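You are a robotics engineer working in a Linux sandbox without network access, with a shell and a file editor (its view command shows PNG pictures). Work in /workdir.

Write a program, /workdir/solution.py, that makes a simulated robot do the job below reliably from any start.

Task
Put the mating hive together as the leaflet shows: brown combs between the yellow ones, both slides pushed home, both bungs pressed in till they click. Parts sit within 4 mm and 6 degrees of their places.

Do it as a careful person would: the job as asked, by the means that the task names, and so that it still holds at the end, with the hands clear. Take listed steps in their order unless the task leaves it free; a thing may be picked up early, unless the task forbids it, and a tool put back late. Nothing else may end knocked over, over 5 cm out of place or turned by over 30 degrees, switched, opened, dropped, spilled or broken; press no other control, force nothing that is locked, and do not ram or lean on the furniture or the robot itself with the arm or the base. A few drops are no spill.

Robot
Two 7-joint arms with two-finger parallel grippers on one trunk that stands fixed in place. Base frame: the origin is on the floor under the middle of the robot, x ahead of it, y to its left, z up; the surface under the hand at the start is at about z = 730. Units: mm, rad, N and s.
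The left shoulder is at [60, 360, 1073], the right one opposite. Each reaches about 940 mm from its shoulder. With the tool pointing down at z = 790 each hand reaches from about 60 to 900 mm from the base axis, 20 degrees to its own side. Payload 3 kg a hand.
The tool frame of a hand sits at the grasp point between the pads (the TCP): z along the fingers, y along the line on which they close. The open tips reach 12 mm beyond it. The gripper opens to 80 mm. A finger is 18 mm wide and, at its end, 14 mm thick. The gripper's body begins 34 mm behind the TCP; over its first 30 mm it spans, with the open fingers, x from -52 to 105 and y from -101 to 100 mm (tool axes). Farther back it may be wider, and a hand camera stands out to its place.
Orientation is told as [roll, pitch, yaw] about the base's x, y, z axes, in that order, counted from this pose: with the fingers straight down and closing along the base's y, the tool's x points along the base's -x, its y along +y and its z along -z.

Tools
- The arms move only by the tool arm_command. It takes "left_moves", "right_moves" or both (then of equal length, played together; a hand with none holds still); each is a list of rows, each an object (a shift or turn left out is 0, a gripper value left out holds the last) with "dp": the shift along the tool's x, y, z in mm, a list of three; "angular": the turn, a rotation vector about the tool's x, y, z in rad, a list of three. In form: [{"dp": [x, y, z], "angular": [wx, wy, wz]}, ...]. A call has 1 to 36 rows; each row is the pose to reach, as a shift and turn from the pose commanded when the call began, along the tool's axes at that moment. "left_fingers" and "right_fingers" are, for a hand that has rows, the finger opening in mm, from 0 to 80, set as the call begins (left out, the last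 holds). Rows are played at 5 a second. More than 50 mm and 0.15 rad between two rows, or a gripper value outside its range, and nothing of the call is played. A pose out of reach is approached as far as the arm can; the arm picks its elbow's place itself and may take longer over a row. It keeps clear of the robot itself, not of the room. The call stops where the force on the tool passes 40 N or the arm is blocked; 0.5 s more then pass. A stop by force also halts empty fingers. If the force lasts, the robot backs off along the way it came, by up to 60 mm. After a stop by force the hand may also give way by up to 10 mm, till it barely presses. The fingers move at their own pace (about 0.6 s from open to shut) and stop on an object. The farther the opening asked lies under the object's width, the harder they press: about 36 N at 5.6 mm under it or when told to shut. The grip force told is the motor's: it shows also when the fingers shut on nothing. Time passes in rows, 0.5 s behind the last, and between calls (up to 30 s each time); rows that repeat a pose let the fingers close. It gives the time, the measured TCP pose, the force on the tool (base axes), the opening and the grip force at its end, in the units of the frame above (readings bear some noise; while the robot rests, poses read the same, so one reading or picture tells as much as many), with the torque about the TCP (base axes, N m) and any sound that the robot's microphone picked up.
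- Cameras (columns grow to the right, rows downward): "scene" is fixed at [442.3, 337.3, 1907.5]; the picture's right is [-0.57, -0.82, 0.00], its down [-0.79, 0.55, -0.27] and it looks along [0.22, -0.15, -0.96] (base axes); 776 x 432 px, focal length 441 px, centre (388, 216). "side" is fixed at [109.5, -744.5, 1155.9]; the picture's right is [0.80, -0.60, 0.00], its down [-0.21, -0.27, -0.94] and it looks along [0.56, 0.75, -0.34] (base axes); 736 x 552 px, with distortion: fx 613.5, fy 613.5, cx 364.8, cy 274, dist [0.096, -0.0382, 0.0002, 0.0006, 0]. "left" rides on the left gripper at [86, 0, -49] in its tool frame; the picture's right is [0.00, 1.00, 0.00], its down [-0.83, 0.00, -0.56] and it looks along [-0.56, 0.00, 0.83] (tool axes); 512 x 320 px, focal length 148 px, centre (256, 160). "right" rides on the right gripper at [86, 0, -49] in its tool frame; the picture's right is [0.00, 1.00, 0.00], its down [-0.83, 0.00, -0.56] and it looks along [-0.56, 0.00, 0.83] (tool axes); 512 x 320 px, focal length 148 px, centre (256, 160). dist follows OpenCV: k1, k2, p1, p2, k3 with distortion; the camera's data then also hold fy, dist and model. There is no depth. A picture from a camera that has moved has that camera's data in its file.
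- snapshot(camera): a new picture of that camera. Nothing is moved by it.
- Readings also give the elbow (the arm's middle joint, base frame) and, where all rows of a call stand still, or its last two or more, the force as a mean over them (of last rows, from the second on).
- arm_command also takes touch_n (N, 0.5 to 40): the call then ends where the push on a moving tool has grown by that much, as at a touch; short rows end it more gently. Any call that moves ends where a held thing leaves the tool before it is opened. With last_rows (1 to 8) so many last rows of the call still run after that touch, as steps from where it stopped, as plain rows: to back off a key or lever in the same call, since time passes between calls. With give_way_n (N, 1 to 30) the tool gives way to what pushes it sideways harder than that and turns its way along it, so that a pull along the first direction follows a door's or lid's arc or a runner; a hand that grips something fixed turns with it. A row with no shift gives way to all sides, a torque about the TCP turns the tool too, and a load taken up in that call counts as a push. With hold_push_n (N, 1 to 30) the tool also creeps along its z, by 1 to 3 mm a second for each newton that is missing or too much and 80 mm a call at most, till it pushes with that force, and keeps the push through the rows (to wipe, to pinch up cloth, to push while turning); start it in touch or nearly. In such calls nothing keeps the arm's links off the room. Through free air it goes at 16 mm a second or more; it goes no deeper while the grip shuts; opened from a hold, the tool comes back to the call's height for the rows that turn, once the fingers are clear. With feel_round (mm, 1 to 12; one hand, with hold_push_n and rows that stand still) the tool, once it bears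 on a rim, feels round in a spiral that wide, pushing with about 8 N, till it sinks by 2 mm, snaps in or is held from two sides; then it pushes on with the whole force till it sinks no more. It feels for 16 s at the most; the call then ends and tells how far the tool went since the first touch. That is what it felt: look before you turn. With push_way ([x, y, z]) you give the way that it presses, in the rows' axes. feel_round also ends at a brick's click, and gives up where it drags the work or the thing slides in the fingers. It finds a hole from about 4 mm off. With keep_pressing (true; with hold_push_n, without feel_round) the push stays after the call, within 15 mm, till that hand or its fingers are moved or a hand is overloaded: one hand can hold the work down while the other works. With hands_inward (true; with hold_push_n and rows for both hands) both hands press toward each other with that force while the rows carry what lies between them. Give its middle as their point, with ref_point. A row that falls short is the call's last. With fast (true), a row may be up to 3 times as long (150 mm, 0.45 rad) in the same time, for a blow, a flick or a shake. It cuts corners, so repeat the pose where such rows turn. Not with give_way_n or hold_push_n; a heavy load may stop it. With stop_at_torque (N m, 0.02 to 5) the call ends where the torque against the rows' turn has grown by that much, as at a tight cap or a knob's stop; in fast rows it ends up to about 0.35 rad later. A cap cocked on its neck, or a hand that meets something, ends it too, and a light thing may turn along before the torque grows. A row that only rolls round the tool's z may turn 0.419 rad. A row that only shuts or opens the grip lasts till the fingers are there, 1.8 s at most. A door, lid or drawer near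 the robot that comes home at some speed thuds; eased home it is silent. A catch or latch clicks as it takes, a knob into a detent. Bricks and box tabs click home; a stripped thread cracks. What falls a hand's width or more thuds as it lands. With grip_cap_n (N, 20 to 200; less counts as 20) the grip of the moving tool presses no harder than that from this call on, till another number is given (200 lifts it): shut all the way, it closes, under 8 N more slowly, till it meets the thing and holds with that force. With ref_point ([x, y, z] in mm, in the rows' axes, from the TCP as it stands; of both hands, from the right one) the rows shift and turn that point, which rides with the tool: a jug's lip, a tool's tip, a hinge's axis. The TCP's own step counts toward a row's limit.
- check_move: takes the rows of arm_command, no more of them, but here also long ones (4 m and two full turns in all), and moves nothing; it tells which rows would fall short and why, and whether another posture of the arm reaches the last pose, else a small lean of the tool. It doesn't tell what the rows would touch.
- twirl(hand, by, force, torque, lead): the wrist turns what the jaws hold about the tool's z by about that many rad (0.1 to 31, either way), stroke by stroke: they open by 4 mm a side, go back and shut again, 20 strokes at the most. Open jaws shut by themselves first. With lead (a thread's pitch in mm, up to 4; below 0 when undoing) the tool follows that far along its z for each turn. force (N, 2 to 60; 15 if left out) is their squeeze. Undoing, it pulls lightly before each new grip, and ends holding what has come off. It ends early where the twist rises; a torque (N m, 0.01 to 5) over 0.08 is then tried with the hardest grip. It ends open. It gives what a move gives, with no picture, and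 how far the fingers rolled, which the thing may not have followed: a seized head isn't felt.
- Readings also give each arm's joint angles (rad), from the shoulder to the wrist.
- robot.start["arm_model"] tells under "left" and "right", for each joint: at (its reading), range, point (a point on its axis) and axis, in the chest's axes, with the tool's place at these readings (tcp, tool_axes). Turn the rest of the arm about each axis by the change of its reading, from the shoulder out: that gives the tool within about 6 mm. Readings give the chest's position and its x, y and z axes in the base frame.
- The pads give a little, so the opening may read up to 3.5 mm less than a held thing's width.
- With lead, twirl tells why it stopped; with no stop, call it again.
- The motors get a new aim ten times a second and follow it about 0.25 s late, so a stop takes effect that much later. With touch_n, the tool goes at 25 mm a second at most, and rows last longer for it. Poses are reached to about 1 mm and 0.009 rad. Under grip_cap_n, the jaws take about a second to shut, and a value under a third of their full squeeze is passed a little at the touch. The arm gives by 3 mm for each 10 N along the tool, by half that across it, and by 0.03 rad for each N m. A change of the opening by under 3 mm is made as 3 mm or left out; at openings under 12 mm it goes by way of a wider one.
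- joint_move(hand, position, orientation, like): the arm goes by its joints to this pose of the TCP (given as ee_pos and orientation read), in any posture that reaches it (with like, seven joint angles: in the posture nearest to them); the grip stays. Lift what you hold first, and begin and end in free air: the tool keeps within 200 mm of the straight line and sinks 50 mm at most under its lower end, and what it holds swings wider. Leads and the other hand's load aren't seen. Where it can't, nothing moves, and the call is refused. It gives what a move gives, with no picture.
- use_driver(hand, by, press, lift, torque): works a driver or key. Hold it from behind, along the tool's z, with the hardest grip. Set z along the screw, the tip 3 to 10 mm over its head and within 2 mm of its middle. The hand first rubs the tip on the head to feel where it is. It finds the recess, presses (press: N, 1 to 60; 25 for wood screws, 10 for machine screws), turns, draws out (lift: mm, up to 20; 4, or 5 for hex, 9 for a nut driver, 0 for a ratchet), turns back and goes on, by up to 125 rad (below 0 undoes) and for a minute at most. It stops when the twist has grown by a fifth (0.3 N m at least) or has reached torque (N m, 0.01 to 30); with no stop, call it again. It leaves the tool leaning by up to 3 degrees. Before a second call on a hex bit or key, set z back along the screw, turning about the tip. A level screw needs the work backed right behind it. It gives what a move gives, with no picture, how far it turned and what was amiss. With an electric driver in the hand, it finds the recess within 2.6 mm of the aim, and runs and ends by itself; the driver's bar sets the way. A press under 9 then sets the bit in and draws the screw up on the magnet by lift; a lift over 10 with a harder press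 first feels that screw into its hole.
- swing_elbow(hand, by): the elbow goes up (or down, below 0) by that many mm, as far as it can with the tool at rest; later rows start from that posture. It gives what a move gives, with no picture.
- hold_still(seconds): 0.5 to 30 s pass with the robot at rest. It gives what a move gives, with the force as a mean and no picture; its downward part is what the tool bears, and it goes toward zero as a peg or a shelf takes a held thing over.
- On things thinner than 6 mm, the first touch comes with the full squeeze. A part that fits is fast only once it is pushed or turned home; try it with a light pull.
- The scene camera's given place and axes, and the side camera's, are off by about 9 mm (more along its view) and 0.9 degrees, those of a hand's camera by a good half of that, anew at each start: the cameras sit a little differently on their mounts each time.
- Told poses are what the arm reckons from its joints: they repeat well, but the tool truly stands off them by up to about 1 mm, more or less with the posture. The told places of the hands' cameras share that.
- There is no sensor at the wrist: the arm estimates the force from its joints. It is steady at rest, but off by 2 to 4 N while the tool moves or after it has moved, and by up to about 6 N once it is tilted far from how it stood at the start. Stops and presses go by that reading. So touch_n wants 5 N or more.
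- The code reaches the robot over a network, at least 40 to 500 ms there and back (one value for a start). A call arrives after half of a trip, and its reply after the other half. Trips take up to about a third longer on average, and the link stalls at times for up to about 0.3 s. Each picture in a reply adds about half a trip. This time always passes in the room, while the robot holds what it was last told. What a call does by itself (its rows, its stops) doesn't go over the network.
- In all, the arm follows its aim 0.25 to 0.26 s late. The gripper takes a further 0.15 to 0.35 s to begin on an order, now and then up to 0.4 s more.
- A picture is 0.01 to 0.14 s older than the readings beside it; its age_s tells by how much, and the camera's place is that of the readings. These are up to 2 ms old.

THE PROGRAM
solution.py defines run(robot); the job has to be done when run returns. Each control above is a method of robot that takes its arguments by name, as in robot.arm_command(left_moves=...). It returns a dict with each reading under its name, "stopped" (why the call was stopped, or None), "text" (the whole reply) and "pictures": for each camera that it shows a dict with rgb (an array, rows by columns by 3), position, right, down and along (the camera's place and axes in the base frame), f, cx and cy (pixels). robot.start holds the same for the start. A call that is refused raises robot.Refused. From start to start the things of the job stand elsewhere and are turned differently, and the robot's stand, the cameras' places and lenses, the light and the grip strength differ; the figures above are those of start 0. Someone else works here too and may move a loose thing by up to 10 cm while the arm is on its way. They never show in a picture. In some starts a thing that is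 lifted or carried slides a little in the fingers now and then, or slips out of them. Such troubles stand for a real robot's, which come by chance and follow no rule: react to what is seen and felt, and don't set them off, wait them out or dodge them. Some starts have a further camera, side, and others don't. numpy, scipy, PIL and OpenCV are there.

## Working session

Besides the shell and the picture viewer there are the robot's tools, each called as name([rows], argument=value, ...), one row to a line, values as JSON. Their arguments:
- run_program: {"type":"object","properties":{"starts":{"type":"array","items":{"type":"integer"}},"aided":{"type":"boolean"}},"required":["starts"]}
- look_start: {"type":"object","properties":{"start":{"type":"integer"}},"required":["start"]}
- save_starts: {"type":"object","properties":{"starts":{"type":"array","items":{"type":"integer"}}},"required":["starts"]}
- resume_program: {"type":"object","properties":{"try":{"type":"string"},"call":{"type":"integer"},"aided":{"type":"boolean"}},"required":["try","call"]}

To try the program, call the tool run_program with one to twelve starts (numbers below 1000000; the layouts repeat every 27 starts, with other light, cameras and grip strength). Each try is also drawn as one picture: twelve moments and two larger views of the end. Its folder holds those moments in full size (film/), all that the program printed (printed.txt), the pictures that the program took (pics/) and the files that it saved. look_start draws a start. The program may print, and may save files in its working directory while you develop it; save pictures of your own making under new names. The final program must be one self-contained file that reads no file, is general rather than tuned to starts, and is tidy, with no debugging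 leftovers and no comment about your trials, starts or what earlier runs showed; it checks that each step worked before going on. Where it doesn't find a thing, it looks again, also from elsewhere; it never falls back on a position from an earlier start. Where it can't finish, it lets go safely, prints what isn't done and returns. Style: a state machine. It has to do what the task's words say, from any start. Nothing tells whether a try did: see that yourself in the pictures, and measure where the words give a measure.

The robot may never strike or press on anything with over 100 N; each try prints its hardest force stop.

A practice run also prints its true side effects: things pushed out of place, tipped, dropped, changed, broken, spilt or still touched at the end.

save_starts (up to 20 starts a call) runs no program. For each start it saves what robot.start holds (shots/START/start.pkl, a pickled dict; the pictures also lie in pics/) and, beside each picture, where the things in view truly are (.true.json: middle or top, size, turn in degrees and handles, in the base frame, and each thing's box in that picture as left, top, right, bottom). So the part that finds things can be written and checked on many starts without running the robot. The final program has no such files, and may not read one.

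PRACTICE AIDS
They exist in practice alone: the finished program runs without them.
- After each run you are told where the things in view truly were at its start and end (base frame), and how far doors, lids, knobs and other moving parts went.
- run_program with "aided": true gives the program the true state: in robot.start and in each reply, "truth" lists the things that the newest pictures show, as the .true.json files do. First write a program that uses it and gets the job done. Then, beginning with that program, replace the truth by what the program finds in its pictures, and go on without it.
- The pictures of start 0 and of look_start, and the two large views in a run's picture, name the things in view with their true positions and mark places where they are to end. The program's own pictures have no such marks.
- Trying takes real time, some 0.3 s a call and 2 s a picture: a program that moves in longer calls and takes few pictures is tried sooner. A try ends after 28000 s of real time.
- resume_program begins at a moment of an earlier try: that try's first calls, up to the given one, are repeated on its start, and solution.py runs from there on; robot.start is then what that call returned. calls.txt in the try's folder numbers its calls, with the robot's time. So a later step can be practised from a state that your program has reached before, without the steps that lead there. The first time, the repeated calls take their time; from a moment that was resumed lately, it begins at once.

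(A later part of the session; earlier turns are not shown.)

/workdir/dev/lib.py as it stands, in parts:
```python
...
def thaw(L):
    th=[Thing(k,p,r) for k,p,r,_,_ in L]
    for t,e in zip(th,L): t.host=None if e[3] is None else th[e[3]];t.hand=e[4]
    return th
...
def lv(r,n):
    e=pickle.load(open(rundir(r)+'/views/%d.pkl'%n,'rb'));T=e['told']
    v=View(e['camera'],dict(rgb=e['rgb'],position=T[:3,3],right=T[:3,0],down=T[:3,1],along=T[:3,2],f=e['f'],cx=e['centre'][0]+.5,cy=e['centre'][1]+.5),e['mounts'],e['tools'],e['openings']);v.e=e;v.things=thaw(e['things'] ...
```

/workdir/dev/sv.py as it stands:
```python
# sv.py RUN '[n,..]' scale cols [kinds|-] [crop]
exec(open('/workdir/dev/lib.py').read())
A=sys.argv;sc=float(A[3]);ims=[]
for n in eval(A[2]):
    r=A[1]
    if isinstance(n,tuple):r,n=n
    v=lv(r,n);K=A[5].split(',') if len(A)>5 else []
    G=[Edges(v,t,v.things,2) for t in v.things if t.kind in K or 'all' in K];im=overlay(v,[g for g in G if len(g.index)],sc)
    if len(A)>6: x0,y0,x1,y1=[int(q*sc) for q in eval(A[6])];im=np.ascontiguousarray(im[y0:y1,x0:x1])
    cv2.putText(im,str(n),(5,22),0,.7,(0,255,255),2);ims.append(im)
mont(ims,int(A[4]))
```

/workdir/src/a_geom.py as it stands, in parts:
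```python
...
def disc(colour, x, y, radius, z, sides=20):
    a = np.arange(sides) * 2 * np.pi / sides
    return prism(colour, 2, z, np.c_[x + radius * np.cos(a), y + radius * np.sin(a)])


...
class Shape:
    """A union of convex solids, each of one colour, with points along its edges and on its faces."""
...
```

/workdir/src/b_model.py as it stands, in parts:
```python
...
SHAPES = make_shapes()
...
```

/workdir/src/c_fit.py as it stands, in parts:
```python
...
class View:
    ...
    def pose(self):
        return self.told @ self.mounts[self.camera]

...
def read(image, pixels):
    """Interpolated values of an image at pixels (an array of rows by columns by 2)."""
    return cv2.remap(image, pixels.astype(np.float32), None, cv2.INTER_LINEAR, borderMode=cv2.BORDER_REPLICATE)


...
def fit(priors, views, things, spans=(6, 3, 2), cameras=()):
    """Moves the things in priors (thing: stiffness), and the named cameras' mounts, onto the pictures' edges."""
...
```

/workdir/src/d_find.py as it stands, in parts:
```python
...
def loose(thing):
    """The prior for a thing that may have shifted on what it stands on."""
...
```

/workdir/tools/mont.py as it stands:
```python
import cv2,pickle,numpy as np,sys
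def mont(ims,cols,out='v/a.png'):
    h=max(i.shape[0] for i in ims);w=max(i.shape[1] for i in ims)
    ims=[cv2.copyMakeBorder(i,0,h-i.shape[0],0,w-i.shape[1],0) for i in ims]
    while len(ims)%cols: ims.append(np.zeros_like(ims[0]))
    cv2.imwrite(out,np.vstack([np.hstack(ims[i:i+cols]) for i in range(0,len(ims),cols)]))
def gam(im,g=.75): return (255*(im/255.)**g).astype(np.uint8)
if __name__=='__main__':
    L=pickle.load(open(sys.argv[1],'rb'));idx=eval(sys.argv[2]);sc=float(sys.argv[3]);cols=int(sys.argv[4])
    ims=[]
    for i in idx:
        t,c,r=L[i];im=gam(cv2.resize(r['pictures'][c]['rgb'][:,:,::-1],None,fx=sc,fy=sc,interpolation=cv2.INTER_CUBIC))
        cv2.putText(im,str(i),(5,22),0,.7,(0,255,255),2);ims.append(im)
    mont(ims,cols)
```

```bash
cd /workdir; cat > dev/sm <<'E'
#!/bin/bash
# summary of the setbacks in runs
for d in /workdir/runs/$1*; do echo "== $(basename $d) $(tail -n 40 $d/log.txt | grep '^FINISH' | tail -1)"; grep -n "^[a-z][a-z 0-9]*: \|^SKIP\|TRUE\|found\|Error\|^Not done" $d/log.txt | sed 's/; the commanded pose.*//;s/the \(left\|right\) arm stopped: stopped in//' | cut -c1-${2:-220} | head -${3:-14}; done
E
chmod +x dev/sm; dev/sm 019
```

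```text
== 019_start0 
21:    foundation (605.8 262.1 748.0 y-86.9 l0.0) m0.00 p0.00 err[-1.2  0.1 -0. ] yaw-86/-87 tilt0
22:    foundation (601.6 342.0 748.0 y-86.9 l0.0) m0.00 p0.00 err[-1.4 -0.  -0. ] yaw-86/-87 tilt0
311:   plan foundation left (606.2 262.4 747.9 y-87.0 l0.0) -> (767.2 -26.3 758.0 y100.3 l0.2) grip [  0.   0. 101.] tilt 20
315:   see v[225, 226] foundation m0.76 p0.72 n93 d[-0.1  0.4 -0.3] 0.2deg err[-1.5  0.2 -0.5] yaw-87/-87 tilt0
319:   see v[228] foundation m0.86 p0.62 n89 d[ 0.2 -0.1 -0.4] 0.4deg err[-0.9  0.7 -0.9] yaw-86/-87 tilt0
327:   see v[234, 235] foundation(held) m0.70 p0.51 n110 d[-0.2  0.2  0.5] 0.5deg err[ 0.1  0.2 -1.2] yaw100/100 tilt1
331:   see v[238, 239] foundation(held) m0.76 p0.46 n78 d[ 0.2 -0.1 -0.5] 0.3deg err[ 0.1  0.5 -1.3] yaw100/100 tilt1
334:   see v[241, 242] foundation(held) m0.79 p0.40 n78 d[-0.3  0.  -0.3] 0.7deg err[-0.2  0.4 -0.4] yaw100/100 tilt0
342:   see v[246, 247] foundation m0.79 p0.57 n97 d[0.  0.1 0.1] 0.4deg err[-0.1  0.6 -0.9] yaw100/100 tilt0
346:   plan foundation left (601.7 342.2 747.8 y-86.9 l0.1) -> (742.5 110.3 758.3 y-79.6 l0.2) grip [ 0.  0. 98.] tilt 0
351:   see v[250, 251] foundation m0.72 p0.52 n90 d[ 1.7  0.1 -0.3] 0.6deg err[ 0.7  1.2 -0.5] yaw-87/-87 tilt0
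355:   see v[253] foundation m0.77 p0.46 n83 d[ 0.6  0.3 -0.7] 0.2deg err[ 1.5  1.4 -1.2] yaw-87/-87 tilt0
362:   see v[258, 259] foundation(held) m0.75 p0.36 n108 d[0.7 0.1 0.4] 0.9deg err[ 1.3  0.7 -1.5] yaw-79/-80 tilt0
366:   see v[262, 263] foundation(held) m0.71 p0.34 n77 d[ 0.3  0.  -0.3] 0.0deg err[ 0.7  0.8 -0.8] yaw-79/-80 tilt0
== 019_start13 FINISH [entrance slide] #558 786s cpu70
21:    foundation (647.2 430.0 748.0 y-98.1 l0.0) m0.00 p0.00 err[ 1.2  0.  -0. ] yaw-98/-98 tilt0
22:    foundation (635.9 350.8 748.0 y-98.1 l0.0) m0.00 p0.00 err[ 0.9 -0.2 -0. ] yaw-98/-98 tilt0
41:floor slide:  row 12 (right hand): the force on the tool changed by as much as was asked
43:   TRUE [('floor', [624.0, 79.0, 740.0], -95.0, 0)]
55:floor slide:  row 12 (right hand): the force on the tool changed by as much as was asked
57:   TRUE [('floor', [624.0, 79.0, 740.0], -95.0, 0)]
69:floor slide:  row 11 (right hand): the force on the tool changed by as much as was asked
71:   TRUE [('floor', [625.0, 81.0, 740.0], -95.0, 0)]
83:floor slide:  row 12 (right hand): the force on the tool changed by as much as was asked
85:   TRUE [('floor', [625.0, 81.0, 740.0], -95.0, 0)]
199:floor slide: the right arm stopped: out of reach
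201:   TRUE [('floor', [853.0, 53.0, 749.0], -102.0, 0)]
306:floor slide: it doesn't go in
308:   TRUE [('floor', [833.0, 46.0, 748.0], -98.0, 1)]
== 019_start16 FINISH [roof] #572 1138s cpu65
21:    foundation (612.6 226.4 748.0 y90.5 l0.0) m0.00 p0.00 err[ 0.6 -1.6 -0. ] yaw90/-90 tilt0
22:    foundation (612.0 306.4 748.0 y90.5 l0.0) m0.00 p0.00 err[-0.  -1.6 -0. ] yaw90/-90 tilt0
327:   plan foundation left (612.3 226.9 747.9 y90.4 l0.0) -> (738.1 -49.3 758.4 y-94.2 l0.3) grip [  0.   0. 100.] tilt 10
331:   see v[238, 239] foundation m0.64 p0.58 n91 d[-0.4  0.5  0.1] 0.3deg err[ 0.6 -1.3 -0.1] yaw90/-90 tilt0
335:   see v[241] foundation m0.79 p0.43 n72 d[ 0.5 -0.1 -0.3] 0.2deg err[ 0.7 -0.9 -0.3] yaw90/-90 tilt0
343:   see v[247, 248] foundation(held) m0.76 p0.32 n132 d[-1.2  0.2  1.4] 0.3deg err[ 1.4 -0.8 -1.7] yaw-94/86 tilt0
347:   see v[251, 252] foundation(held) m0.70 p0.39 n69 d[ 0.4  0.  -0.3] 0.3deg err[ 0.6 -1.2 -1.3] yaw-94/86 tilt0
350:   see v[254, 255] foundation(held) m0.71 p0.35 n56 d[ 0.2 -0.  -0.5] 0.1deg err[ 0.6 -0.8 -1.3] yaw-94/86 tilt0
358:   see v[259, 260] foundation m0.77 p0.55 n84 d[ 0.1 -0.4  0.3] 0.5deg err[-0.4 -0.3 -0.5] yaw-94/85 tilt0
362:   plan foundation left (612.1 306.7 747.9 y90.4 l0.0) -> (748.0 90.7 758.2 y-94.3 l0.1) grip [ 0.  0. 98.] tilt 0
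366:   see v[262, 263] foundation m0.76 p0.59 n83 d[ 0.9  0.1 -0.6] 1.4deg err[ 1.  -1.2 -0.8] yaw90/-90 tilt0
370:   see v[265] foundation m0.80 p0.45 n82 d[ 0.4  0.1 -0.7] 0.3deg err[ 1.5 -1.1 -1.5] yaw90/-90 tilt0
378:   see v[271, 272] foundation(held) m0.70 p0.28 n114 d[ 0.7 -0.1 -0.1] 1.6deg err[-0.2 -0.2 -1.1] yaw-94/86 tilt1
382:   see v[275, 276] foundation(held) m0.76 p0.30 n75 d[ 1.   0.  -0.1] 0.1deg err[-0.1 -0.7 -0.5] yaw-94/86 tilt0
== 019_start25 FINISH [roof] #711 1073s cpu75
21:    foundation (639.6 377.1 748.0 y-108.2 l0.0) m0.00 p0.00 err[-0.4  1.1  0. ] yaw-108/-108 tilt0
22:    foundation (614.6 301.1 748.0 y-108.2 l0.0) m0.00 p0.00 err[-0.4  1.1  0. ] yaw-108/-108 tilt0
41:floor slide:  row 12 (right hand): the force on the tool changed by as much as was asked
43:   TRUE [('floor', [607.0, 35.0, 740.0], -89.0, 0)]
166:entrance slide: the gate isn't where it was
168:   TRUE [('gate', [860.0, 150.0, 791.0], -81.0, 0)]
186:entrance slide: the gate isn't where it was
188:   TRUE [('gate', [859.0, 150.0, 790.0], -81.0, 0)]
206:entrance slide: the gate isn't where it was
208:   TRUE [('gate', [860.0, 150.0, 790.0], -81.0, 0)]
223:entrance slide: the gate isn't where it was
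225:   TRUE [('gate', [859.0, 151.0, 831.0], -81.0, 0)]
240:entrance slide: the gate isn't where it was
242:   TRUE [('gate', [860.0, 151.0, 831.0], -81.0, 0)]
== 019_start4 FINISH [roof] #840 1388s cpu78
21:    foundation (647.2 426.1 748.0 y-91.5 l0.0) m0.00 p0.00 err[-0.8  0.1 -0. ] yaw-91/-92 tilt0
22:    foundation (645.2 346.2 748.0 y-91.5 l0.0) m0.00 p0.00 err[-0.8  0.2 -0. ] yaw-91/-92 tilt0
349:   plan foundation left (647.6 425.5 747.9 y-91.5 l0.1) -> (740.9 -9.2 758.2 y89.7 l0.0) grip [  0.   0. 100.] tilt 10
353:   see v[260, 261] foundation m0.85 p0.73 n80 d[ 0.2 -0.2 -0.4] 0.5deg err[-0.5 -0.5 -0.6] yaw-91/-92 tilt0
357:   see v[263] foundation m0.83 p0.51 n89 d[ 0.5 -0.  -0.5] 0.1deg err[ 0.2 -0.3 -1.1] yaw-91/-92 tilt0
365:   see v[269, 270] foundation(held) m0.77 p0.26 n116 d[-0.3  0.3 -0.5] 1.0deg err[-0.5 -0.4 -0.6] yaw89/89 tilt1
369:   see v[273, 274] foundation(held) m0.79 p0.23 n77 d[0. 0. 0.] 0.0deg err[-0.  -0.5 -0.4] yaw89/90 tilt0
370:yellow frame by the grid: the foundation isn't where it was
372:   TRUE [('foundation', [646.0, 345.0, 794.0], -91.0, 0), ('foundation', [741.0, -9.0, 823.0], 90.0, 0), ('foundation', [741.0, -9.0, 823.0], 90.0, 0), ('foundation', [741.0, -9.0, 823.0], 90.0, 0)]
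379:   see v[280, 281] foundation(held) m0.78 p0.26 n115 d[ 0.2 -0.4 -0. ] 0.6deg err[-0.5 -0.  -0.9] yaw89/90 tilt0
383:   see v[284, 285] foundation(held) m0.79 p0.28 n78 d[0.2 0.3 0.1] 0.5deg err[ 0.2 -0.5 -0.8] yaw90/90 tilt0
386:   see v[287, 288] foundation(held) m0.79 p0.25 n77 d[ 0.2  0.1 -0.3] 0.2deg err[ 0.3 -0.5 -0.7] yaw89/90 tilt0
389:   see v[290, 291] foundation(held) m0.80 p0.24 n70 d[0. 0. 0.] 0.0deg err[ 0.6 -0.3 -0.6] yaw89/90 tilt0
390:yellow frame by the grid: the foundation isn't where it was
== 019_start6 FINISH [roof] #1355 1516s cpu137
21:    foundation (601.8 367.3 748.0 y96.0 l0.0) m0.00 p0.00 err[-0.2  1.3 -0. ] yaw96/-84 tilt0
22:    foundation (610.2 287.7 748.0 y96.0 l0.0) m0.00 p0.00 err[ 0.1  0.7 -0. ] yaw96/-84 tilt0
41:floor slide:  row 12 (right hand): the force on the tool changed by as much as was asked
43:   TRUE [('floor', [639.0, 45.0, 740.0], -86.0, 0)]
55:floor slide:  row 12 (right hand): the force on the tool changed by as much as was asked
57:   TRUE [('floor', [640.0, 46.0, 740.0], -86.0, 0)]
69:floor slide:  row 12 (right hand): the force on the tool changed by as much as was asked
71:   TRUE [('floor', [640.0, 47.0, 740.0], -86.0, 0)]
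83:floor slide:  row 13 (right hand): the force on the tool changed by as much as was asked
85:   TRUE [('floor', [641.0, 47.0, 740.0], -86.0, 0)]
97:floor slide:  row 12 (right hand): the force on the tool changed by as much as was asked
99:   TRUE [('floor', [642.0, 48.0, 740.0], -86.0, 0)]
111:floor slide:  row 12 (right hand): the force on the tool changed by as much as was asked
113:   TRUE [('floor', [643.0, 48.0, 740.0], -86.0, 0)]
== 019_start8 FINISH [roof] #537 818s cpu58
21:    foundation (608.0 194.9 748.0 y81.6 l0.0) m0.00 p0.00 err[-1.  -0.1 -0. ] yaw81/-98 tilt0
22:    foundation (619.7 274.1 748.0 y81.6 l0.0) m0.00 p0.00 err[-0.3  0.1 -0. ] yaw81/-98 tilt0
65:floor slide:  row 8 (right hand): the held thing left the tool
67:   TRUE [('floor', [650.0, 0.0, 740.0], -90.0, 0)]
72:   found floor (601.4 -0.1 730.0 y-90.1 l0.0) 0.7880749959568719 err[-0.5 -0.2 -0.3] yaw-90/-90 tilt0
87:floor slide:  row 4 (right hand): the held thing left the tool
89:   TRUE [('floor', [647.0, 2.0, 740.0], -91.0, 0)]
94:   found floor (598.6 2.5 730.0 y-91.2 l0.0) 0.7759487451314852 err[-0.3 -0.5 -0.3] yaw-91/-91 tilt0
164:entrance slide:  row 10 (left hand): the force on the tool changed by as much as was asked
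166:   TRUE [('gate', [650.0, -249.0, 772.0], -92.0, 3)]
181:entrance slide:  row 10 (left hand): the force on the tool changed by as much as was asked
183:   TRUE [('gate', [650.0, -249.0, 772.0], -92.0, 4)]
198:entrance slide:  row 10 (left hand): the force on the tool changed by as much as was asked
200:   TRUE [('gate', [651.0, -249.0, 772.0], -92.0, 3)]
== 019_start9 FINISH [entrance slide] #137 255s cpu44
21:    foundation (631.7 212.4 748.0 y101.0 l0.0) m0.00 p0.00 err[ 0.7 -0.6 -0. ] yaw100/-79 tilt0
22:    foundation (616.5 291.0 748.0 y101.0 l0.0) m0.00 p0.00 err[ 0.5 -0.  -0. ] yaw100/-79 tilt0
41:floor slide:  row 12 (left hand): the force on the tool changed by as much as was asked
43:   TRUE [('floor', [620.0, -110.0, 740.0], -87.0, 0)]
146:entrance slide: the gate isn't where it was
148:   TRUE [('gate', [828.0, 75.0, 785.0], -85.0, 0)]
164:   found gate (985.2 -33.9 735.0 y-176.7 l40.7) 0.7071647602096779 err[ 188.8 -102.4  -28.9] yaw-176/-85 tilt0
166:entrance slide: no way to do it
168:   TRUE [('gate', [828.0, 75.0, 785.0], -85.0, 0)]
170:SKIPPED entrance slide
180:AttributeError: 'NoneType' object has no attribute 'thing'
```

```bash
cd /workdir && cat > dev/sm <<'E'
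#!/usr/bin/env python
import sys,glob,re
for d in sorted(glob.glob('/workdir/runs/%s*'%sys.argv[1]),key=lambda d:int(d.split('start')[1])):
    L=open(d+'/log.txt').read().splitlines();st='';out=[];last=None;end=''
    for l in L:
        m=re.match(r'([A-Z_]+) \[(.*)\] (#\d+) (\d+s)',l)
        if m:
            end=m[1]+m[3]+' '+m[4]
            if m[1]!='RECOVER':st=m[1]+m[3]
        elif re.match(r'[a-z][a-z 0-9]*: ',l):
            t=re.sub(r'the (left|right) arm stopped: (stopped in row \d+ \(\w+ hand\): )?','',l);t=re.sub('the force on the tool changed.*','TOUCH',t);t=re.sub(';.*','',t)
            key=(st.split('#')[0],t)
            if key==last: out[-1]+='+'
            else: out.append(st+' '+t)
            last=key
        elif l.startswith(('SKIP','Not done','   found','   NOTE')) or 'Error' in l: out.append(l.strip()[:110]);last=None
    print('==',d.split('/')[-1],end);[print('  ',o[:150]) for o in out[:int(sys.argv[2]) if len(sys.argv)>2 else 25]]
E
dev/sm 019
```

```text
== 019_start0 RECOVER#288 592s
   GRIP#274 crown board: the crown isn't where it was
   found crown (804.7 471.0 730.0 y-98.6 l0.0) 0.587310073264777 err[ 9.7 65.  -0.5] yaw-98/-99 tilt0
   GRIP#284 crown board: the fingers didn't close on the part
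   KeyError: 'leaflet'
== 019_start4 FINISH#840 1388s
   INSERT#268 yellow frame by the grid: the foundation isn't where it was++++++
   INSERT#373 yellow frame by the entrance: the foundation isn't where it was++++++++
   SKIPPED yellow frame by the entrance
   GRIP#502 bung 1: the bung isn't where it was
   found bung (681.2 -336.6 730.0 y0.1 l0.0) 0.7484272499595169 err[-0.8  0.4  0.4] yaw0/-8 tilt0
   GRIP#534 bung 1: the bung isn't where it was
   found bung (681.1 -336.6 730.0 y0.1 l0.0) 0.7727176891249593 err[-0.9  0.4  0.4] yaw0/-8 tilt0
   GRIP#566 bung 1: the bung isn't where it was
   found bung (681.2 -336.7 730.0 y0.1 l0.0) 0.7738968245878575 err[-0.8  0.3  0.4] yaw0/-8 tilt0
   GRIP#598 bung 1: the bung isn't where it was
   found bung (681.3 -336.8 730.0 y0.0 l0.0) 0.7454252673255143 err[-0.7  0.2  0.4] yaw0/-8 tilt0
   GRIP#630 bung 1: the bung isn't where it was
   found bung (681.4 -336.8 730.0 y0.0 l0.0) 0.75445182252691 err[-0.6  0.2  0.4] yaw0/-8 tilt0
   GRIP#662 bung 1: the bung isn't where it was
   found bung (681.3 -336.8 730.0 y0.1 l0.0) 0.7431636473234913 err[-0.7  0.2  0.4] yaw0/-8 tilt0
   GRIP#694 bung 1: the bung isn't where it was
   found bung (681.2 -336.8 730.0 y0.0 l0.0) 0.7754718609692871 err[-0.8  0.2  0.4] yaw0/-8 tilt0
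   GRIP#726 bung 1: the bung isn't where it was
   found bung (681.4 -336.9 730.0 y0.1 l0.0) 0.7386006146683881 err[-0.6  0.1  0.4] yaw0/-8 tilt0
   GRIP#758 bung 1: the bung isn't where it was
   SKIPPED bung 1
   INSERT#769 bung 2: TOUCH
   CARRY#810 roof: out of reach++++++++
   SKIPPED roof
   FINISH#836 roof: out of reach++
== 019_start6 FINISH#1355 1516s
   GRIP#25 floor slide: TOUCH++++++++
   SKIPPED floor slide
   INSERT#110 entrance slide: the gate isn't where it was+
   GRIP#328 yellow frame by the entrance: the foundation isn't where it was
   SEARCH#333 yellow frame by the entrance: the foundation isn't where it was
   SKIPPED yellow frame by the entrance
   GRIP#384 bung 1: the bung isn't where it was
   found bung (657.6 -484.4 730.0 y0.2 l0.0) 0.6961036996096991 err[-0.4  0.6  0.3] yaw0/-32 tilt0
   INSERT#422 bung 1: the crown isn't where it was+++++++
   SKIPPED bung 1
   INSERT#512 roof: it doesn't go in+++++
== 019_start8 FINISH#537 818s
   CARRY#47 floor slide: the held thing left the tool
   found floor (601.4 -0.1 730.0 y-90.1 l0.0) 0.7880749959568719 err[-0.5 -0.2 -0.3] yaw-90/-90 tilt0
   CARRY#62 floor slide: the held thing left the tool
   found floor (598.6 2.5 730.0 y-91.2 l0.0) 0.7759487451314852 err[-0.3 -0.5 -0.3] yaw-91/-91 tilt0
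   GRIP#118 entrance slide: TOUCH++++++++
   SKIPPED entrance slide
   APPROACH#355 yellow frame by the grid: the foundation isn't where it was
   SEARCH#362 yellow frame by the grid: out of reach+++++++
   SKIPPED yellow frame by the grid
   APPROACH#386 yellow frame by the entrance: out of reach
== 019_start9 FINISH#137 255s
   GRIP#25 floor slide: TOUCH
   CHECK#107 entrance slide: the gate isn't where it was
   found gate (985.2 -33.9 735.0 y-176.7 l40.7) 0.7071647602096779 err[ 188.8 -102.4  -28.9] yaw-176/-85 tilt0
   PLAN#136 entrance slide: no way to do it
   SKIPPED entrance slide
   AttributeError: 'NoneType' object has no attribute 'thing'
== 019_start13 FINISH#558 786s
   GRIP#25 floor slide: TOUCH+++
   INSERT#67 floor slide: out of reach
   INSERT#169 floor slide: it doesn't go in+++
   SKIPPED floor slide
   PLAN#557 entrance slide: no way to do it
   SKIPPED entrance slide
   AttributeError: 'NoneType' object has no attribute 'thing'
== 019_start16 FINISH#572 1138s
   GRIP#290 crown board: the crown isn't where it was
   found crown (872.5 337.1 730.0 y-79.4 l0.0) 0.8352284249781882 err[ 1.5 -0.9 -0.5] yaw-79/101 tilt0
   INSERT#352 bung 1: the crown isn't where it was++++++++
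   SKIPPED bung 1
   APPROACH#412 bung 2: the bung isn't where it was
   found bung (679.5 -320.0 730.0 y-0.1 l0.0) 0.7344693911403115 err[-0.5 -0.   0.3] yaw0/-20 tilt0
   APPROACH#442 bung 2: the bung isn't where it was
   found bung (679.6 -320.0 730.0 y-0.1 l0.0) 0.7394471307080108 err[-0.4  0.   0.3] yaw0/-20 tilt0
   APPROACH#472 bung 2: the bung isn't where it was
   found bung (679.5 -319.9 730.0 y-0.1 l0.0) 0.7356326424053066 err[-0.5  0.1  0.3] yaw0/-20 tilt0
== 019_start25 FINISH#711 1073s
   GRIP#25 floor slide: TOUCH
   INSERT#123 entrance slide: the gate isn't where it was++++++++
   SKIPPED entrance slide
   GRIP#480 bung 1: the bung isn't where it was
   found bung (700.0 -428.7 730.0 y0.1 l0.0) 0.7231810207835185 err[-1.   0.3  0.3] yaw0/-66 tilt0
   GRIP#512 bung 1: the bung isn't where it was
   found bung (700.0 -428.9 730.0 y0.2 l0.0) 0.7551210106074393 err[-1.   0.1  0.3] yaw0/-66 tilt0
   APPROACH#541 bung 1: the bung isn't where it was
   found bung (700.1 -428.5 730.0 y0.0 l0.0) 0.7489192699776575 err[-0.9  0.5  0.3] yaw0/-66 tilt0
```

```bash
cd /workdir && for s in 6 13 25 9; do sed -n '/^GRIP/,/^RECOVER/p' runs/019_start$s/log.txt | head -5 | cut -c1-170; grep -m1 " plan " runs/019_start$s/log.txt; done; dev/lg 019_start8 112 12; dev/lg 019_start16 284 10; dev/lg 019_start0 270 8
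```

```text
GRIP [floor slide] #25 70s cpu24
     #26 72s r 6r  [571.4, 40.5, 775.0] F[-1.1, 1.9, 1.0] op45.0 
   see v[27] floor m0.77 p0.73 n242 d[1.  0.6 0. ] 0.1deg err[ 2.9  1.1 -0.3] yaw-85/-86 tilt0
     #28 75s r 13r {'touch_n': 9} [572.5, 42.1, 754.7] F[-0.9, 0.6, 0.2] op45.0 ['stopped in row 12 (right hand): TOUCH']
floor slide: the right arm stopped: stopped in row 12 (right hand): the force on the tool changed by as much as was asked; the commanded pose now lies on the row's line, 
   plan floor right (590.9 42.6 730.0 y-85.8 l0.0) -> (752.7 2.5 738.6 y-94.5 l0.0) grip [  0. -22.  17.] tilt 22
GRIP [floor slide] #25 81s cpu23
     #26 84s r 6r  [554.3, 83.3, 774.2] F[0.9, 1.0, 0.3] op45.1 
   see v[27] floor m0.72 p0.72 n243 d[ 1.  -0.2  0. ] 0.0deg err[ 2.5 -0.6 -0.3] yaw-94/-95 tilt0
     #28 88s r 13r {'touch_n': 9} [556.0, 83.3, 753.9] F[1.0, 0.3, -0.5] op45.1 ['stopped in row 12 (right hand): TOUCH']
floor slide: the right arm stopped: stopped in row 12 (right hand): the force on the tool changed by as much as was asked; the commanded pose now lies on the row's line, 
   plan floor right (576.0 81.7 730.0 y-94.6 l0.0) -> (761.6 64.1 738.6 y-94.5 l0.0) grip [  0. -22.  17.] tilt 22
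GRIP [floor slide] #25 71s cpu23
     #26 73s r 6r  [537.6, 34.4, 775.1] F[1.5, -0.2, -1.3] op45.1 
   see v[27] floor m0.76 p0.63 n242 d[ 1.1 -0.2  0. ] 0.1deg err[ 1.5 -0.3 -0.3] yaw-89/-89 tilt0
     #28 76s r 13r {'touch_n': 9} [538.2, 34.3, 753.7] F[1.2, -0.5, -1.2] op45.1 ['stopped in row 12 (right hand): TOUCH']
floor slide: the right arm stopped: stopped in row 12 (right hand): the force on the tool changed by as much as was asked; the commanded pose now lies on the row's line, 
   plan floor right (558.3 35.4 730.0 y-89.4 l0.0) -> (778.6 -3.8 738.6 y-81.9 l0.0) grip [  0. -22.  17.] tilt 22
GRIP [floor slide] #25 70s cpu23
     #26 72s l 6r  [550.4, -112.0, 774.7] F[-0.1, 1.0, -1.1] op45.0 
   see v[27] floor m0.79 p0.72 n241 d[ 0.5 -0.1 -0. ] 0.0deg err[ 1.4 -0.3 -0.3] yaw-87/-87 tilt0
     #28 75s l 13r {'touch_n': 9} [550.9, -112.7, 753.1] F[0.5, 1.7, -0.2] op45.0 ['stopped in row 12 (left hand): TOUCH']
floor slide: the left arm stopped: stopped in row 12 (left hand): the force on the tool changed by as much as was asked; the commanded pose now lies on the row's line, as
   plan floor left (572.9 -111.0 730.0 y-87.3 l0.0) -> (727.8 -130.5 738.7 y-90.8 l0.0) grip [  0. -22.  17.] tilt 22
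PLAN [entrance slide] #114 204s cpu29
   plan gate left (649.5 -259.6 735.7 y-91.6 l1.3) -> (819.4 118.2 746.5 y-90.2 l0.0) grip [-18.   0.  67.] tilt 35
APPROACH [entrance slide] #114 204s cpu29
     #116 216s l 28r {fingers: 34.0} [649.1, -240.1, 871.7] F[-1.5, 1.0, 2.5] op34.4 
   see v[117, 118] block m0.66 p0.50 n228 d[ 0.5 -0.3 -0. ] 0.2deg err[-0.1 -1.2 -0.2] yaw-92/-92 tilt0
   see v[117, 118] gate m0.76 p0.62 n89 d[-0.  -1.2 -0.9] 0.4deg err[ 0.2 -0.5 -0.4] yaw-91/-92 tilt3
GRIP [entrance slide] #118 216s cpu29
   see v[120] block m0.62 p0.50 n151 d[ 0.2 -0.5 -0. ] 0.1deg err[ 0.1 -1.7 -0.2] yaw-92/-92 tilt0
   see v[120] gate m0.84 p0.70 n82 d[-0.3 -0.3  0.8] 0.4deg err[ 0.2 -1.3  0.3] yaw-91/-92 tilt3
     #121 221s l 13r {touch_n: 9} [650.6, -242.7, 815.4] F[-1.8, 1.0, 1.4] op34.4 [stopped in row 10 (left hand): TOUCH]
entrance slide: the left arm stopped: stopped in row 10 (left hand): the force on the tool changed by as much as was asked; the commanded pose now lies on the rows line, as far along as the tool got
RECOVER [entrance slide] #121 221s cpu29
CHECK [yellow frame by the entrance] #285 578s cpu47
   see v[286, 287] body m0.77 p0.82 n751 d[ 0.2 -0.5  0. ] 0.0deg err[ 0.7 -1.4 -0. ] yaw-94/-94 tilt0
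   see v[286, 287] foundation m0.79 p0.42 n86 d[0.1 0.2 0.2] 0.2deg err[ 0.1 -1.6 -0.5] yaw-94/86 tilt0
   miss [-0.22 -0.1   0.19 -0.   -0.   -0.  ]
CHOOSE [yellow frame by the entrance] #287 578s cpu48
PLAN [crown board] #287 578s cpu48
   plan crown left (810.4 400.6 730.0 y-79.0 l0.0) -> (740.2 -12.9 854.5 y-94.2 l0.3) grip [ 0.  0. 21.] tilt 0
APPROACH [crown board] #287 578s cpu48
     #288 585s l 24r {fingers: 40.0} [810.0, 400.6, 821.9] F[-2.0, 1.5, -0.2] op40.1 
   see v[289, 290] crown m0.81 p0.57 n177 d[-0.3 -0.8  0.1] 0.0deg err[ 1.1 -1.1 -0.4] yaw-78/101 tilt0
CHOOSE [yellow frame by the entrance] #271 557s cpu44
PLAN [crown board] #271 557s cpu44
   plan crown left (794.1 406.5 730.0 y-98.5 l0.0) -> (761.0 8.7 854.1 y-79.8 l0.2) grip [ 0.  0. 23.] tilt 10
APPROACH [crown board] #271 557s cpu44
     #272 564s l 24r {fingers: 40.0} [794.3, 405.8, 822.0] F[-0.9, -0.9, 2.6] op40.0 
   see v[273, 274] crown m0.81 p0.37 n179 d[ 0.9 -1.1  0.1] 0.0deg err[ 0.  -0.6 -0.4] yaw-98/-99 tilt0
GRIP [crown board] #274 564s cpu44
   see v[276] crown m0.78 p0.22 n152 d[0. 0. 0.] 0.0deg err[ 0.  -0.6 -0.4] yaw-98/-99 tilt0
```

```bash
cd /workdir && grep -h "\[['\"]" runs/019*/log.txt | grep -o "op[0-9.]* \[.*" | sed 's/op[0-9.]* //;s/[0-9.]\+/N/g' | cut -c1-200 | sort | uniq -c | sort -rn | head -20; for s in 8 25 4 6; do grep -A5 "^PRESS \[bung" runs/019_start$s/log.txt | grep "touch_n" | cut -c1-250; done; grep -h "see .* bung" runs/019_start{4,16,25}/log.txt | cut -c1-90 | awk 'NR%4==0' | head -24
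```

```text
    131 ['stopped in row N (right hand): TOUCH']
    122 ['stops so far: N, the hardest at N N']
     14 ['stopped in row N (left hand): TOUCH']
     12 ['right hand out of reach, approached as far as the arm can: row N (row N: joint N at its end (N is at the shoulder); short by N mm and N rad)']
      8 ['right hand out of reach, approached as far as the arm can: row N (row N: the arm would meet the other arm; short by N mm and N rad)']
      4 ['heard: snap']
      2 ['stops so far: N, the hardest at N N', 'stopped in row N (right hand): TOUCH']
      2 ['stopped in row N (right hand): the held thing left the tool; the commanded pose is now the measured one']
      1 ['stops so far: N, the hardest at N N', 'stopped in row N (left hand): the force on the tool passed its limit at N N (the readings are from after the stop); the commanded pose is now the measured one'
      1 ['right hand out of reach, approached as far as the arm can: row N (row N: the arm is stretched; short by N mm and N rad)']
      1 ['left hand out of reach, approached as far as the arm can: row N (row N: the arm would meet the other arm; short by N mm and N rad)']
      1 ['heard: thud', 'stops so far: N, the hardest at N N']
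      1 ['heard: snap', 'stops so far: N, the hardest at N N', 'stopped in row N (right hand): TOUCH']
      1 ['heard: snap', 'stopped in row N (right hand): TOUCH']
     #475 724s r 21r {'touch_n': 32} [730.3, -110.6, 890.0] F[-7.3, -4.7, 27.7] op0.0 ['heard: snap']
     #503 771s r 21r {'touch_n': 32} [749.3, 47.4, 892.1] F[-4.0, -5.9, 27.1] op0.0 ['heard: snap']
     #599 930s r 21r {'touch_n': 32} [725.0, -89.2, 890.9] F[2.1, 0.1, 3.7] op0.0 ['heard: snap', 'stopped in row 20 (right hand): TOUCH']
     #630 981s r 21r {'touch_n': 32} [735.1, 68.7, 892.8] F[0.1, -1.6, 24.0] op0.0 ['heard: snap']
     #799 1335s r 21r {'touch_n': 32} [739.3, -48.4, 891.8] F[-3.8, -0.6, 28.6] op0.0 ['heard: snap']
     #499 790s r 21r {'touch_n': 32} [730.2, -55.6, 894.8] F[-0.8, 0.4, 5.4] op0.0 ['stopped in row 21 (right hand): TOUCH']
   see v[536] bung m0.23 p0.50 n33 d[0. 0. 0.] 0.0deg err[-0.3 -1.   0.3] yaw0/-8 tilt0
   see v[600] bung m0.23 p0.50 n34 d[0. 0. 0.] 0.0deg err[-0.1 -1.4  0.4] yaw0/-8 tilt0
   see v[664] bung m0.22 p0.50 n33 d[0. 0. 0.] 0.0deg err[-0.3 -1.3  0.3] yaw0/-8 tilt0
   see v[728] bung m0.22 p0.50 n34 d[0. 0. 0.] 0.0deg err[ 0.1 -1.   0.3] yaw0/-8 tilt0
   see v[765] bung m0.74 p0.50 n28 d[ 0.4 -0.4 -0. ] 0.2deg err[-1.1 -0.1  0.3] yaw0/35 ti
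   see v[785, 786] bung(held) m0.70 p0.50 n25 d[ 0.4 -0.   0.1] 0.1deg err[0.1 2.  0.9] ya
   see v[345, 346] bung m0.39 p0.50 n30 d[-0.1 -1.3 -0. ] 0.1deg err[-1.3 -1.1  0.3] yaw0/
   see v[367, 368] bung(held) m0.80 p0.50 n31 d[ 0.3 -0.1  0.2] 0.2deg err[ 0.4  0.3 -0.9]
   see v[395, 396] bung(held) m0.79 p0.50 n32 d[-0.1 -0.3 -0. ] 0.2deg err[ 0.2  0.1 -1.4]
   see v[444, 445] bung m0.25 p0.50 n25 d[0. 0. 0.] 0.0deg err[-0.5 -0.   0.3] yaw0/-20 ti
   see v[512, 513] bung(held) m0.39 p0.50 n28 d[ 1.1 -0.1  1.2] 0.5deg err[-1.9 -0.2 -1.3]
   see v[532, 533] bung m0.77 p0.50 n33 d[0.8 0.  0.6] 0.2deg err[-0.5 -0.4 -2. ] yaw-94/-
   see v[514] bung m0.28 p0.50 n37 d[0. 0. 0.] 0.0deg err[0.5 0.2 0.3] yaw0/-66 tilt0
   see v[582, 583] bung(held) m0.58 p0.50 n28 d[ 0.4 -0.2  0.7] 1.0deg err[-0.6 -0.1 -1.4]
   see v[602, 603] bung m0.78 p0.50 n37 d[0.8 0.5 0.8] 0.4deg err[-0.4  0.3 -2. ] yaw148/8
   see v[617, 618] bung(held) m0.70 p0.50 n26 d[0.  0.1 0.2] 1.2deg err[-0.   0.  -0.9] ya
```

```bash
cd /workdir && grep "see .* bung" runs/019_start8/log.txt | cut -c1-120; grep -A30 "^INSERT \[bung 1" runs/019_start16/log.txt | head -14 | cut -c1-160; python dev/sv.py 019_start4 "[536,765,('019_start25',514),('019_start16',444),('019_start25',603),('019_start25',583)]" 3 3 bung '(190,90,330,230)'
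```

```text
   see v[450, 451] bung m0.48 p0.50 n25 d[-1.1 -0.5 -0. ] 0.1deg err[-2.7 -0.8  0.3] yaw0/-11 tilt0
   see v[453] bung m0.46 p0.50 n32 d[-0.5  0.2 -0. ] 0.2deg err[-3.2 -0.6  0.3] yaw0/-11 tilt0
   see v[458, 459] bung(held) m0.65 p0.50 n31 d[-0.5  1.   0.2] 1.7deg err[-0.  -1.3 -0.4] yaw86/75 tilt0
   see v[462, 463] bung(held) m0.73 p0.50 n32 d[-1.7  0.3  1. ] 0.1deg err[-0.9 -0.8 -2. ] yaw86/75 tilt2
   see v[465, 466] bung(held) m0.67 p0.50 n32 d[-0. -0. -0.] 0.4deg err[-1.6 -1.1 -2. ] yaw86/75 tilt2
   see v[468, 469] bung(held) m0.72 p0.50 n20 d[ 0.7 -0.1 -0.4] 0.3deg err[-1.2 -1.7 -1. ] yaw86/75 tilt1
   see v[478, 479] bung m0.82 p0.50 n36 d[0.1 0.  0.4] 0.1deg err[-1.1 -1.7 -2.3] yaw86/75 tilt1
   see v[481, 482] bung m0.46 p0.50 n26 d[-1.1 -0.9 -0. ] 0.0deg err[-2.2 -0.7  0.3] yaw0/-14 tilt0
   see v[484] bung m0.39 p0.50 n29 d[-0.9  0.3 -0. ] 0.3deg err[-3.2 -0.4  0.3] yaw0/-14 tilt0
   see v[489, 490] bung(held) m0.66 p0.50 n25 d[-0.5  1.   0.3] 0.3deg err[ 1.6 -1.4 -1.2] yaw116/101 tilt0
   see v[493, 494] bung(held) m0.71 p0.50 n24 d[-0.6 -0.  -0.1] 0.1deg err[ 0.8 -1.7 -0.7] yaw116/102 tilt0
   see v[496, 497] bung(held) m0.62 p0.50 n22 d[0.1 0.2 0.1] 0.7deg err[ 1.  -1.  -1.3] yaw116/102 tilt2
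   see v[506, 507] bung m0.75 p0.50 n33 d[-0.8 -0.3  0.4] 0.1deg err[ 0.  -1.7 -1.7] yaw116/102 tilt3
INSERT [bung 1] #352 717s cpu52
   see v[353, 354] bung(held) m0.79 p0.50 n31 d[ 2.  -0.2  0.5] 0.5deg err[ 0.5  0.6 -0.6] yaw-94/142 tilt0
   see v[353, 354] crown m0.74 p0.21 n263 d[0. 0. 0.] 0.0deg err[ 0.6 -0.8  0.8] yaw-94/86 tilt0
bung 1: the crown isn't where it was
RECOVER [bung 1] #354 717s cpu52
   TRUE [('crown', [740.0, -11.0, 868.0], 86.0, 0), ('bung', [680.0, -320.0, 741.0], -20.0, 0), ('bung', [744.0, 67.0, 890.0], 142.0, 0)]
     #356 721s r 4r {'right_fingers': 0.0} [745.5, 68.0, 904.2] F[0.1, -0.1, 2.0] op31.7 ['stops so far: 1, the hardest at 40 N']
     #357 723s r 8r  [745.4, 67.1, 974.3] F[0.7, -0.8, -2.4] op31.7 ['stops so far: 1, the hardest at 40 N']
CARRY [bung 1] #357 723s cpu52
     #358 726s r 8r  [745.2, 67.2, 996.9] F[1.6, -1.3, -0.6] op31.7 ['stops so far: 1, the hardest at 40 N']
     #359 728s r 7r  [747.1, 68.0, 904.1] F[-0.8, -0.8, 2.7] op31.7 ['stops so far: 1, the hardest at 40 N']
INSERT [bung 1] #359 728s cpu52
   see v[360, 361] bung(held) m0.79 p0.50 n30 d[-0.3  0.2 -0.1] 0.5deg err[ 0.4  0.8 -0.5] yaw-94/142 tilt1
   see v[360, 361] crown m0.75 p0.21 n260 d[0. 0. 0.] 0.0deg err[ 0.6 -0.8  0.8] yaw-94/86 tilt0
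```

View /workdir/v/a.png

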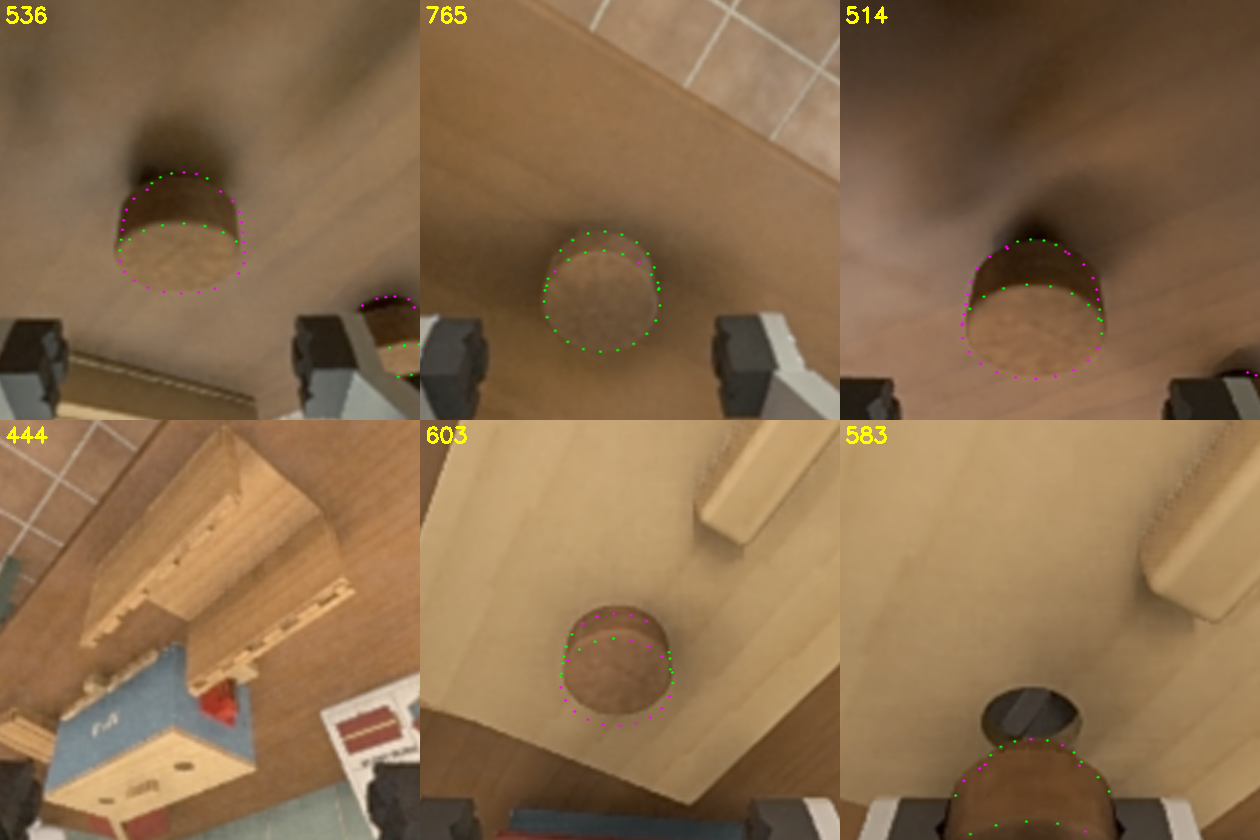

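```bash
cd /workdir && sed -i 's|^TINTS\[COLOURS.index("brown")\] = np.nan.*|TINTS[[COLOURS.index("brown"), COLOURS.index("cork")]] = np.nan  # Brighter or darker than what is round them, by the light.|' src/b_model.py && cat > /tmp/t.py <<'E'
exec(open('/workdir/dev/lib.py').read())
import re
cases=[]
for s in(4,6,8,16,25):
    r='019_start%d'%s;seen=set()
    for l in open('runs/%s/log.txt'%r):
        m=re.match(r'   see v\[(\d+)\] bung .*yaw0/(-?\d+)',l)
        if m and m[2] not in seen:seen.add(m[2]);cases.append(lv(r,int(m[1])))
for lo,top,rad in((9,22.7,16.8),(8,22.7,16.8),(7,22.7,16.8),(6,22.7,16.8),(10,22.7,16.8),(8,23,17),(9,23,17),(8,22,16.8)):
    SHAPES['bung']=Shape([disc("cork",0,0,rad,(lo,top)),disc("cork",0,0,11.5,(0,lo))]);o=[]
    for v in cases:
        th=thaw(v.e['things']);t=min((t for t in th if t.kind=='bung'),key=lambda t:np.linalg.norm(t.middle-v.tools[v.camera][:3,3]))
        fit({t:loose(t)},[v],th,(4,2));u=min((u for u in v.e['truth'] if u['name']=='cork bung'),key=lambda u:np.linalg.norm(t.middle-u['centre']))
        o.append((t.match,np.linalg.norm((t.middle-u['centre'])[:2])))
    print(lo,top,rad,np.round(o,2).T.tolist())
E
python /tmp/t.py; grep -A22 "^INSERT \[entr" runs/019_start25/log.txt | grep -m8 "gate\|touch" | cut -c1-150;  dev/lg 019_start9 100 12 | grep "gate\|touch"; dev/lg 019_start6 326 5;  dev/lg 019_start8 355 5
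```

```text
9 22.7 16.8 [[0.7, 0.66, 0.69, 0.69, 0.57, 0.49, 0.66, 0.7], [1.88, 1.1, 0.8, 1.41, 2.67, 2.45, 0.8, 1.17]]
8 22.7 16.8 [[0.7, 0.66, 0.71, 0.68, 0.57, 0.48, 0.7, 0.71], [1.6, 0.91, 0.92, 1.3, 2.56, 2.32, 0.62, 0.99]]
7 22.7 16.8 [[0.7, 0.66, 0.73, 0.68, 0.58, 0.47, 0.7, 0.71], [1.46, 0.67, 1.11, 1.21, 2.41, 2.51, 0.39, 0.84]]
6 22.7 16.8 [[0.67, 0.64, 0.72, 0.66, 0.53, 0.44, 0.69, 0.66], [1.52, 0.5, 1.24, 1.06, 2.76, 2.6, 0.33, 0.72]]
10 22.7 16.8 [[0.66, 0.66, 0.65, 0.68, 0.56, 0.49, 0.65, 0.68], [1.89, 1.24, 0.87, 1.57, 2.83, 2.63, 0.78, 1.47]]
8 23 17 [[0.68, 0.63, 0.7, 0.66, 0.55, 0.47, 0.65, 0.67], [1.61, 0.7, 0.96, 1.27, 2.48, 2.27, 0.51, 0.85]]
9 23 17 [[0.67, 0.64, 0.68, 0.67, 0.54, 0.48, 0.62, 0.67], [1.88, 0.96, 0.79, 1.41, 2.69, 2.35, 0.74, 1.1]]
8 22 16.8 [[0.71, 0.66, 0.71, 0.69, 0.59, 0.49, 0.72, 0.72], [1.15, 0.74, 1.27, 1.14, 2.34, 2.31, 0.18, 0.83]]
   see v[124, 125] gate(held) m0.79 p0.35 n81 d[ 0.3 -0.1  0.3] 1.4deg err[-0.3 -1.1 -1.1] yaw-80/-81 tilt1
     #126 202s l 7r {'touch_n': 9} [858.6, 157.4, 870.8] F[1.2, 0.0, -2.5] op16.0 
     #127 203s l 2r {'touch_n': 9} [858.7, 157.5, 871.1] F[1.1, 0.0, -2.6] op16.0 
   see v[128, 129] gate(held) m0.81 p0.33 n78 d[-0.3  0.4 -0.1] 0.2deg err[ 0.2 -0.5 -0.5] yaw-80/-81 tilt0
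     #130 207s l 10r {'touch_n': 8} [858.9, 156.4, 860.9] F[0.5, -2.4, -0.7] op16.0 
   see v[131, 132] gate(held) m0.79 p0.26 n68 d[ 0.3  0.4 -0.2] 0.2deg err[ 0.5 -0.2 -0.8] yaw-81/-81 tilt0
     #133 210s l 12r {'touch_n': 10} [858.7, 156.3, 820.0] F[0.0, -0.2, -0.7] op16.0 
   see v[134, 135] gate(held) m0.68 p0.23 n35 d[0. 0. 0.] 0.0deg err[ 0.3 -0.2 -1.7] yaw-80/-81 tilt0
   see v[108, 109] gate m0.71 p0.08 n48 d[0. 0. 0.] 0.0deg err[ 0.8 -3.7 -1.3] yaw-85/-85 tilt0
entrance slide: the gate isnt where it was
   TRUE [(gate, [828.0, 75.0, 785.0], -85.0, 0)]
   found gate (985.2 -33.9 735.0 y-176.7 l40.7) 0.7071647602096779 err[ 188.8 -102.4  -28.9] yaw-176/-85 tilt0
GRIP [yellow frame by the entrance] #328 514s cpu46
   see v[330] rack m0.71 p0.50 n554 d[ 0.2 -0.1 -0. ] 0.1deg err[0.3 0.5 0.1] yaw95/-84 tilt0
   see v[330] foundation m0.73 p0.20 n83 d[0. 0. 0.] 0.0deg err[-0.2  0.3 -0.5] yaw95/-84 tilt0
yellow frame by the entrance: the foundation isnt where it was
RECOVER [yellow frame by the entrance] #330 516s cpu46
CHOOSE [brown comb 3] #355 546s cpu47
PLAN [yellow frame by the grid] #355 546s cpu47
   plan foundation right (607.8 195.4 748.0 y81.5 l0.0) -> (734.3 -66.3 758.5 y86.1 l0.2) grip [  0.   0. 100.] tilt 10
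APPROACH [yellow frame by the grid] #355 546s cpu47
     #357 559s r 25r {fingers: 28.0} [607.4, 196.0, 918.3] F[-1.3, -1.2, -0.8] op27.4 
```

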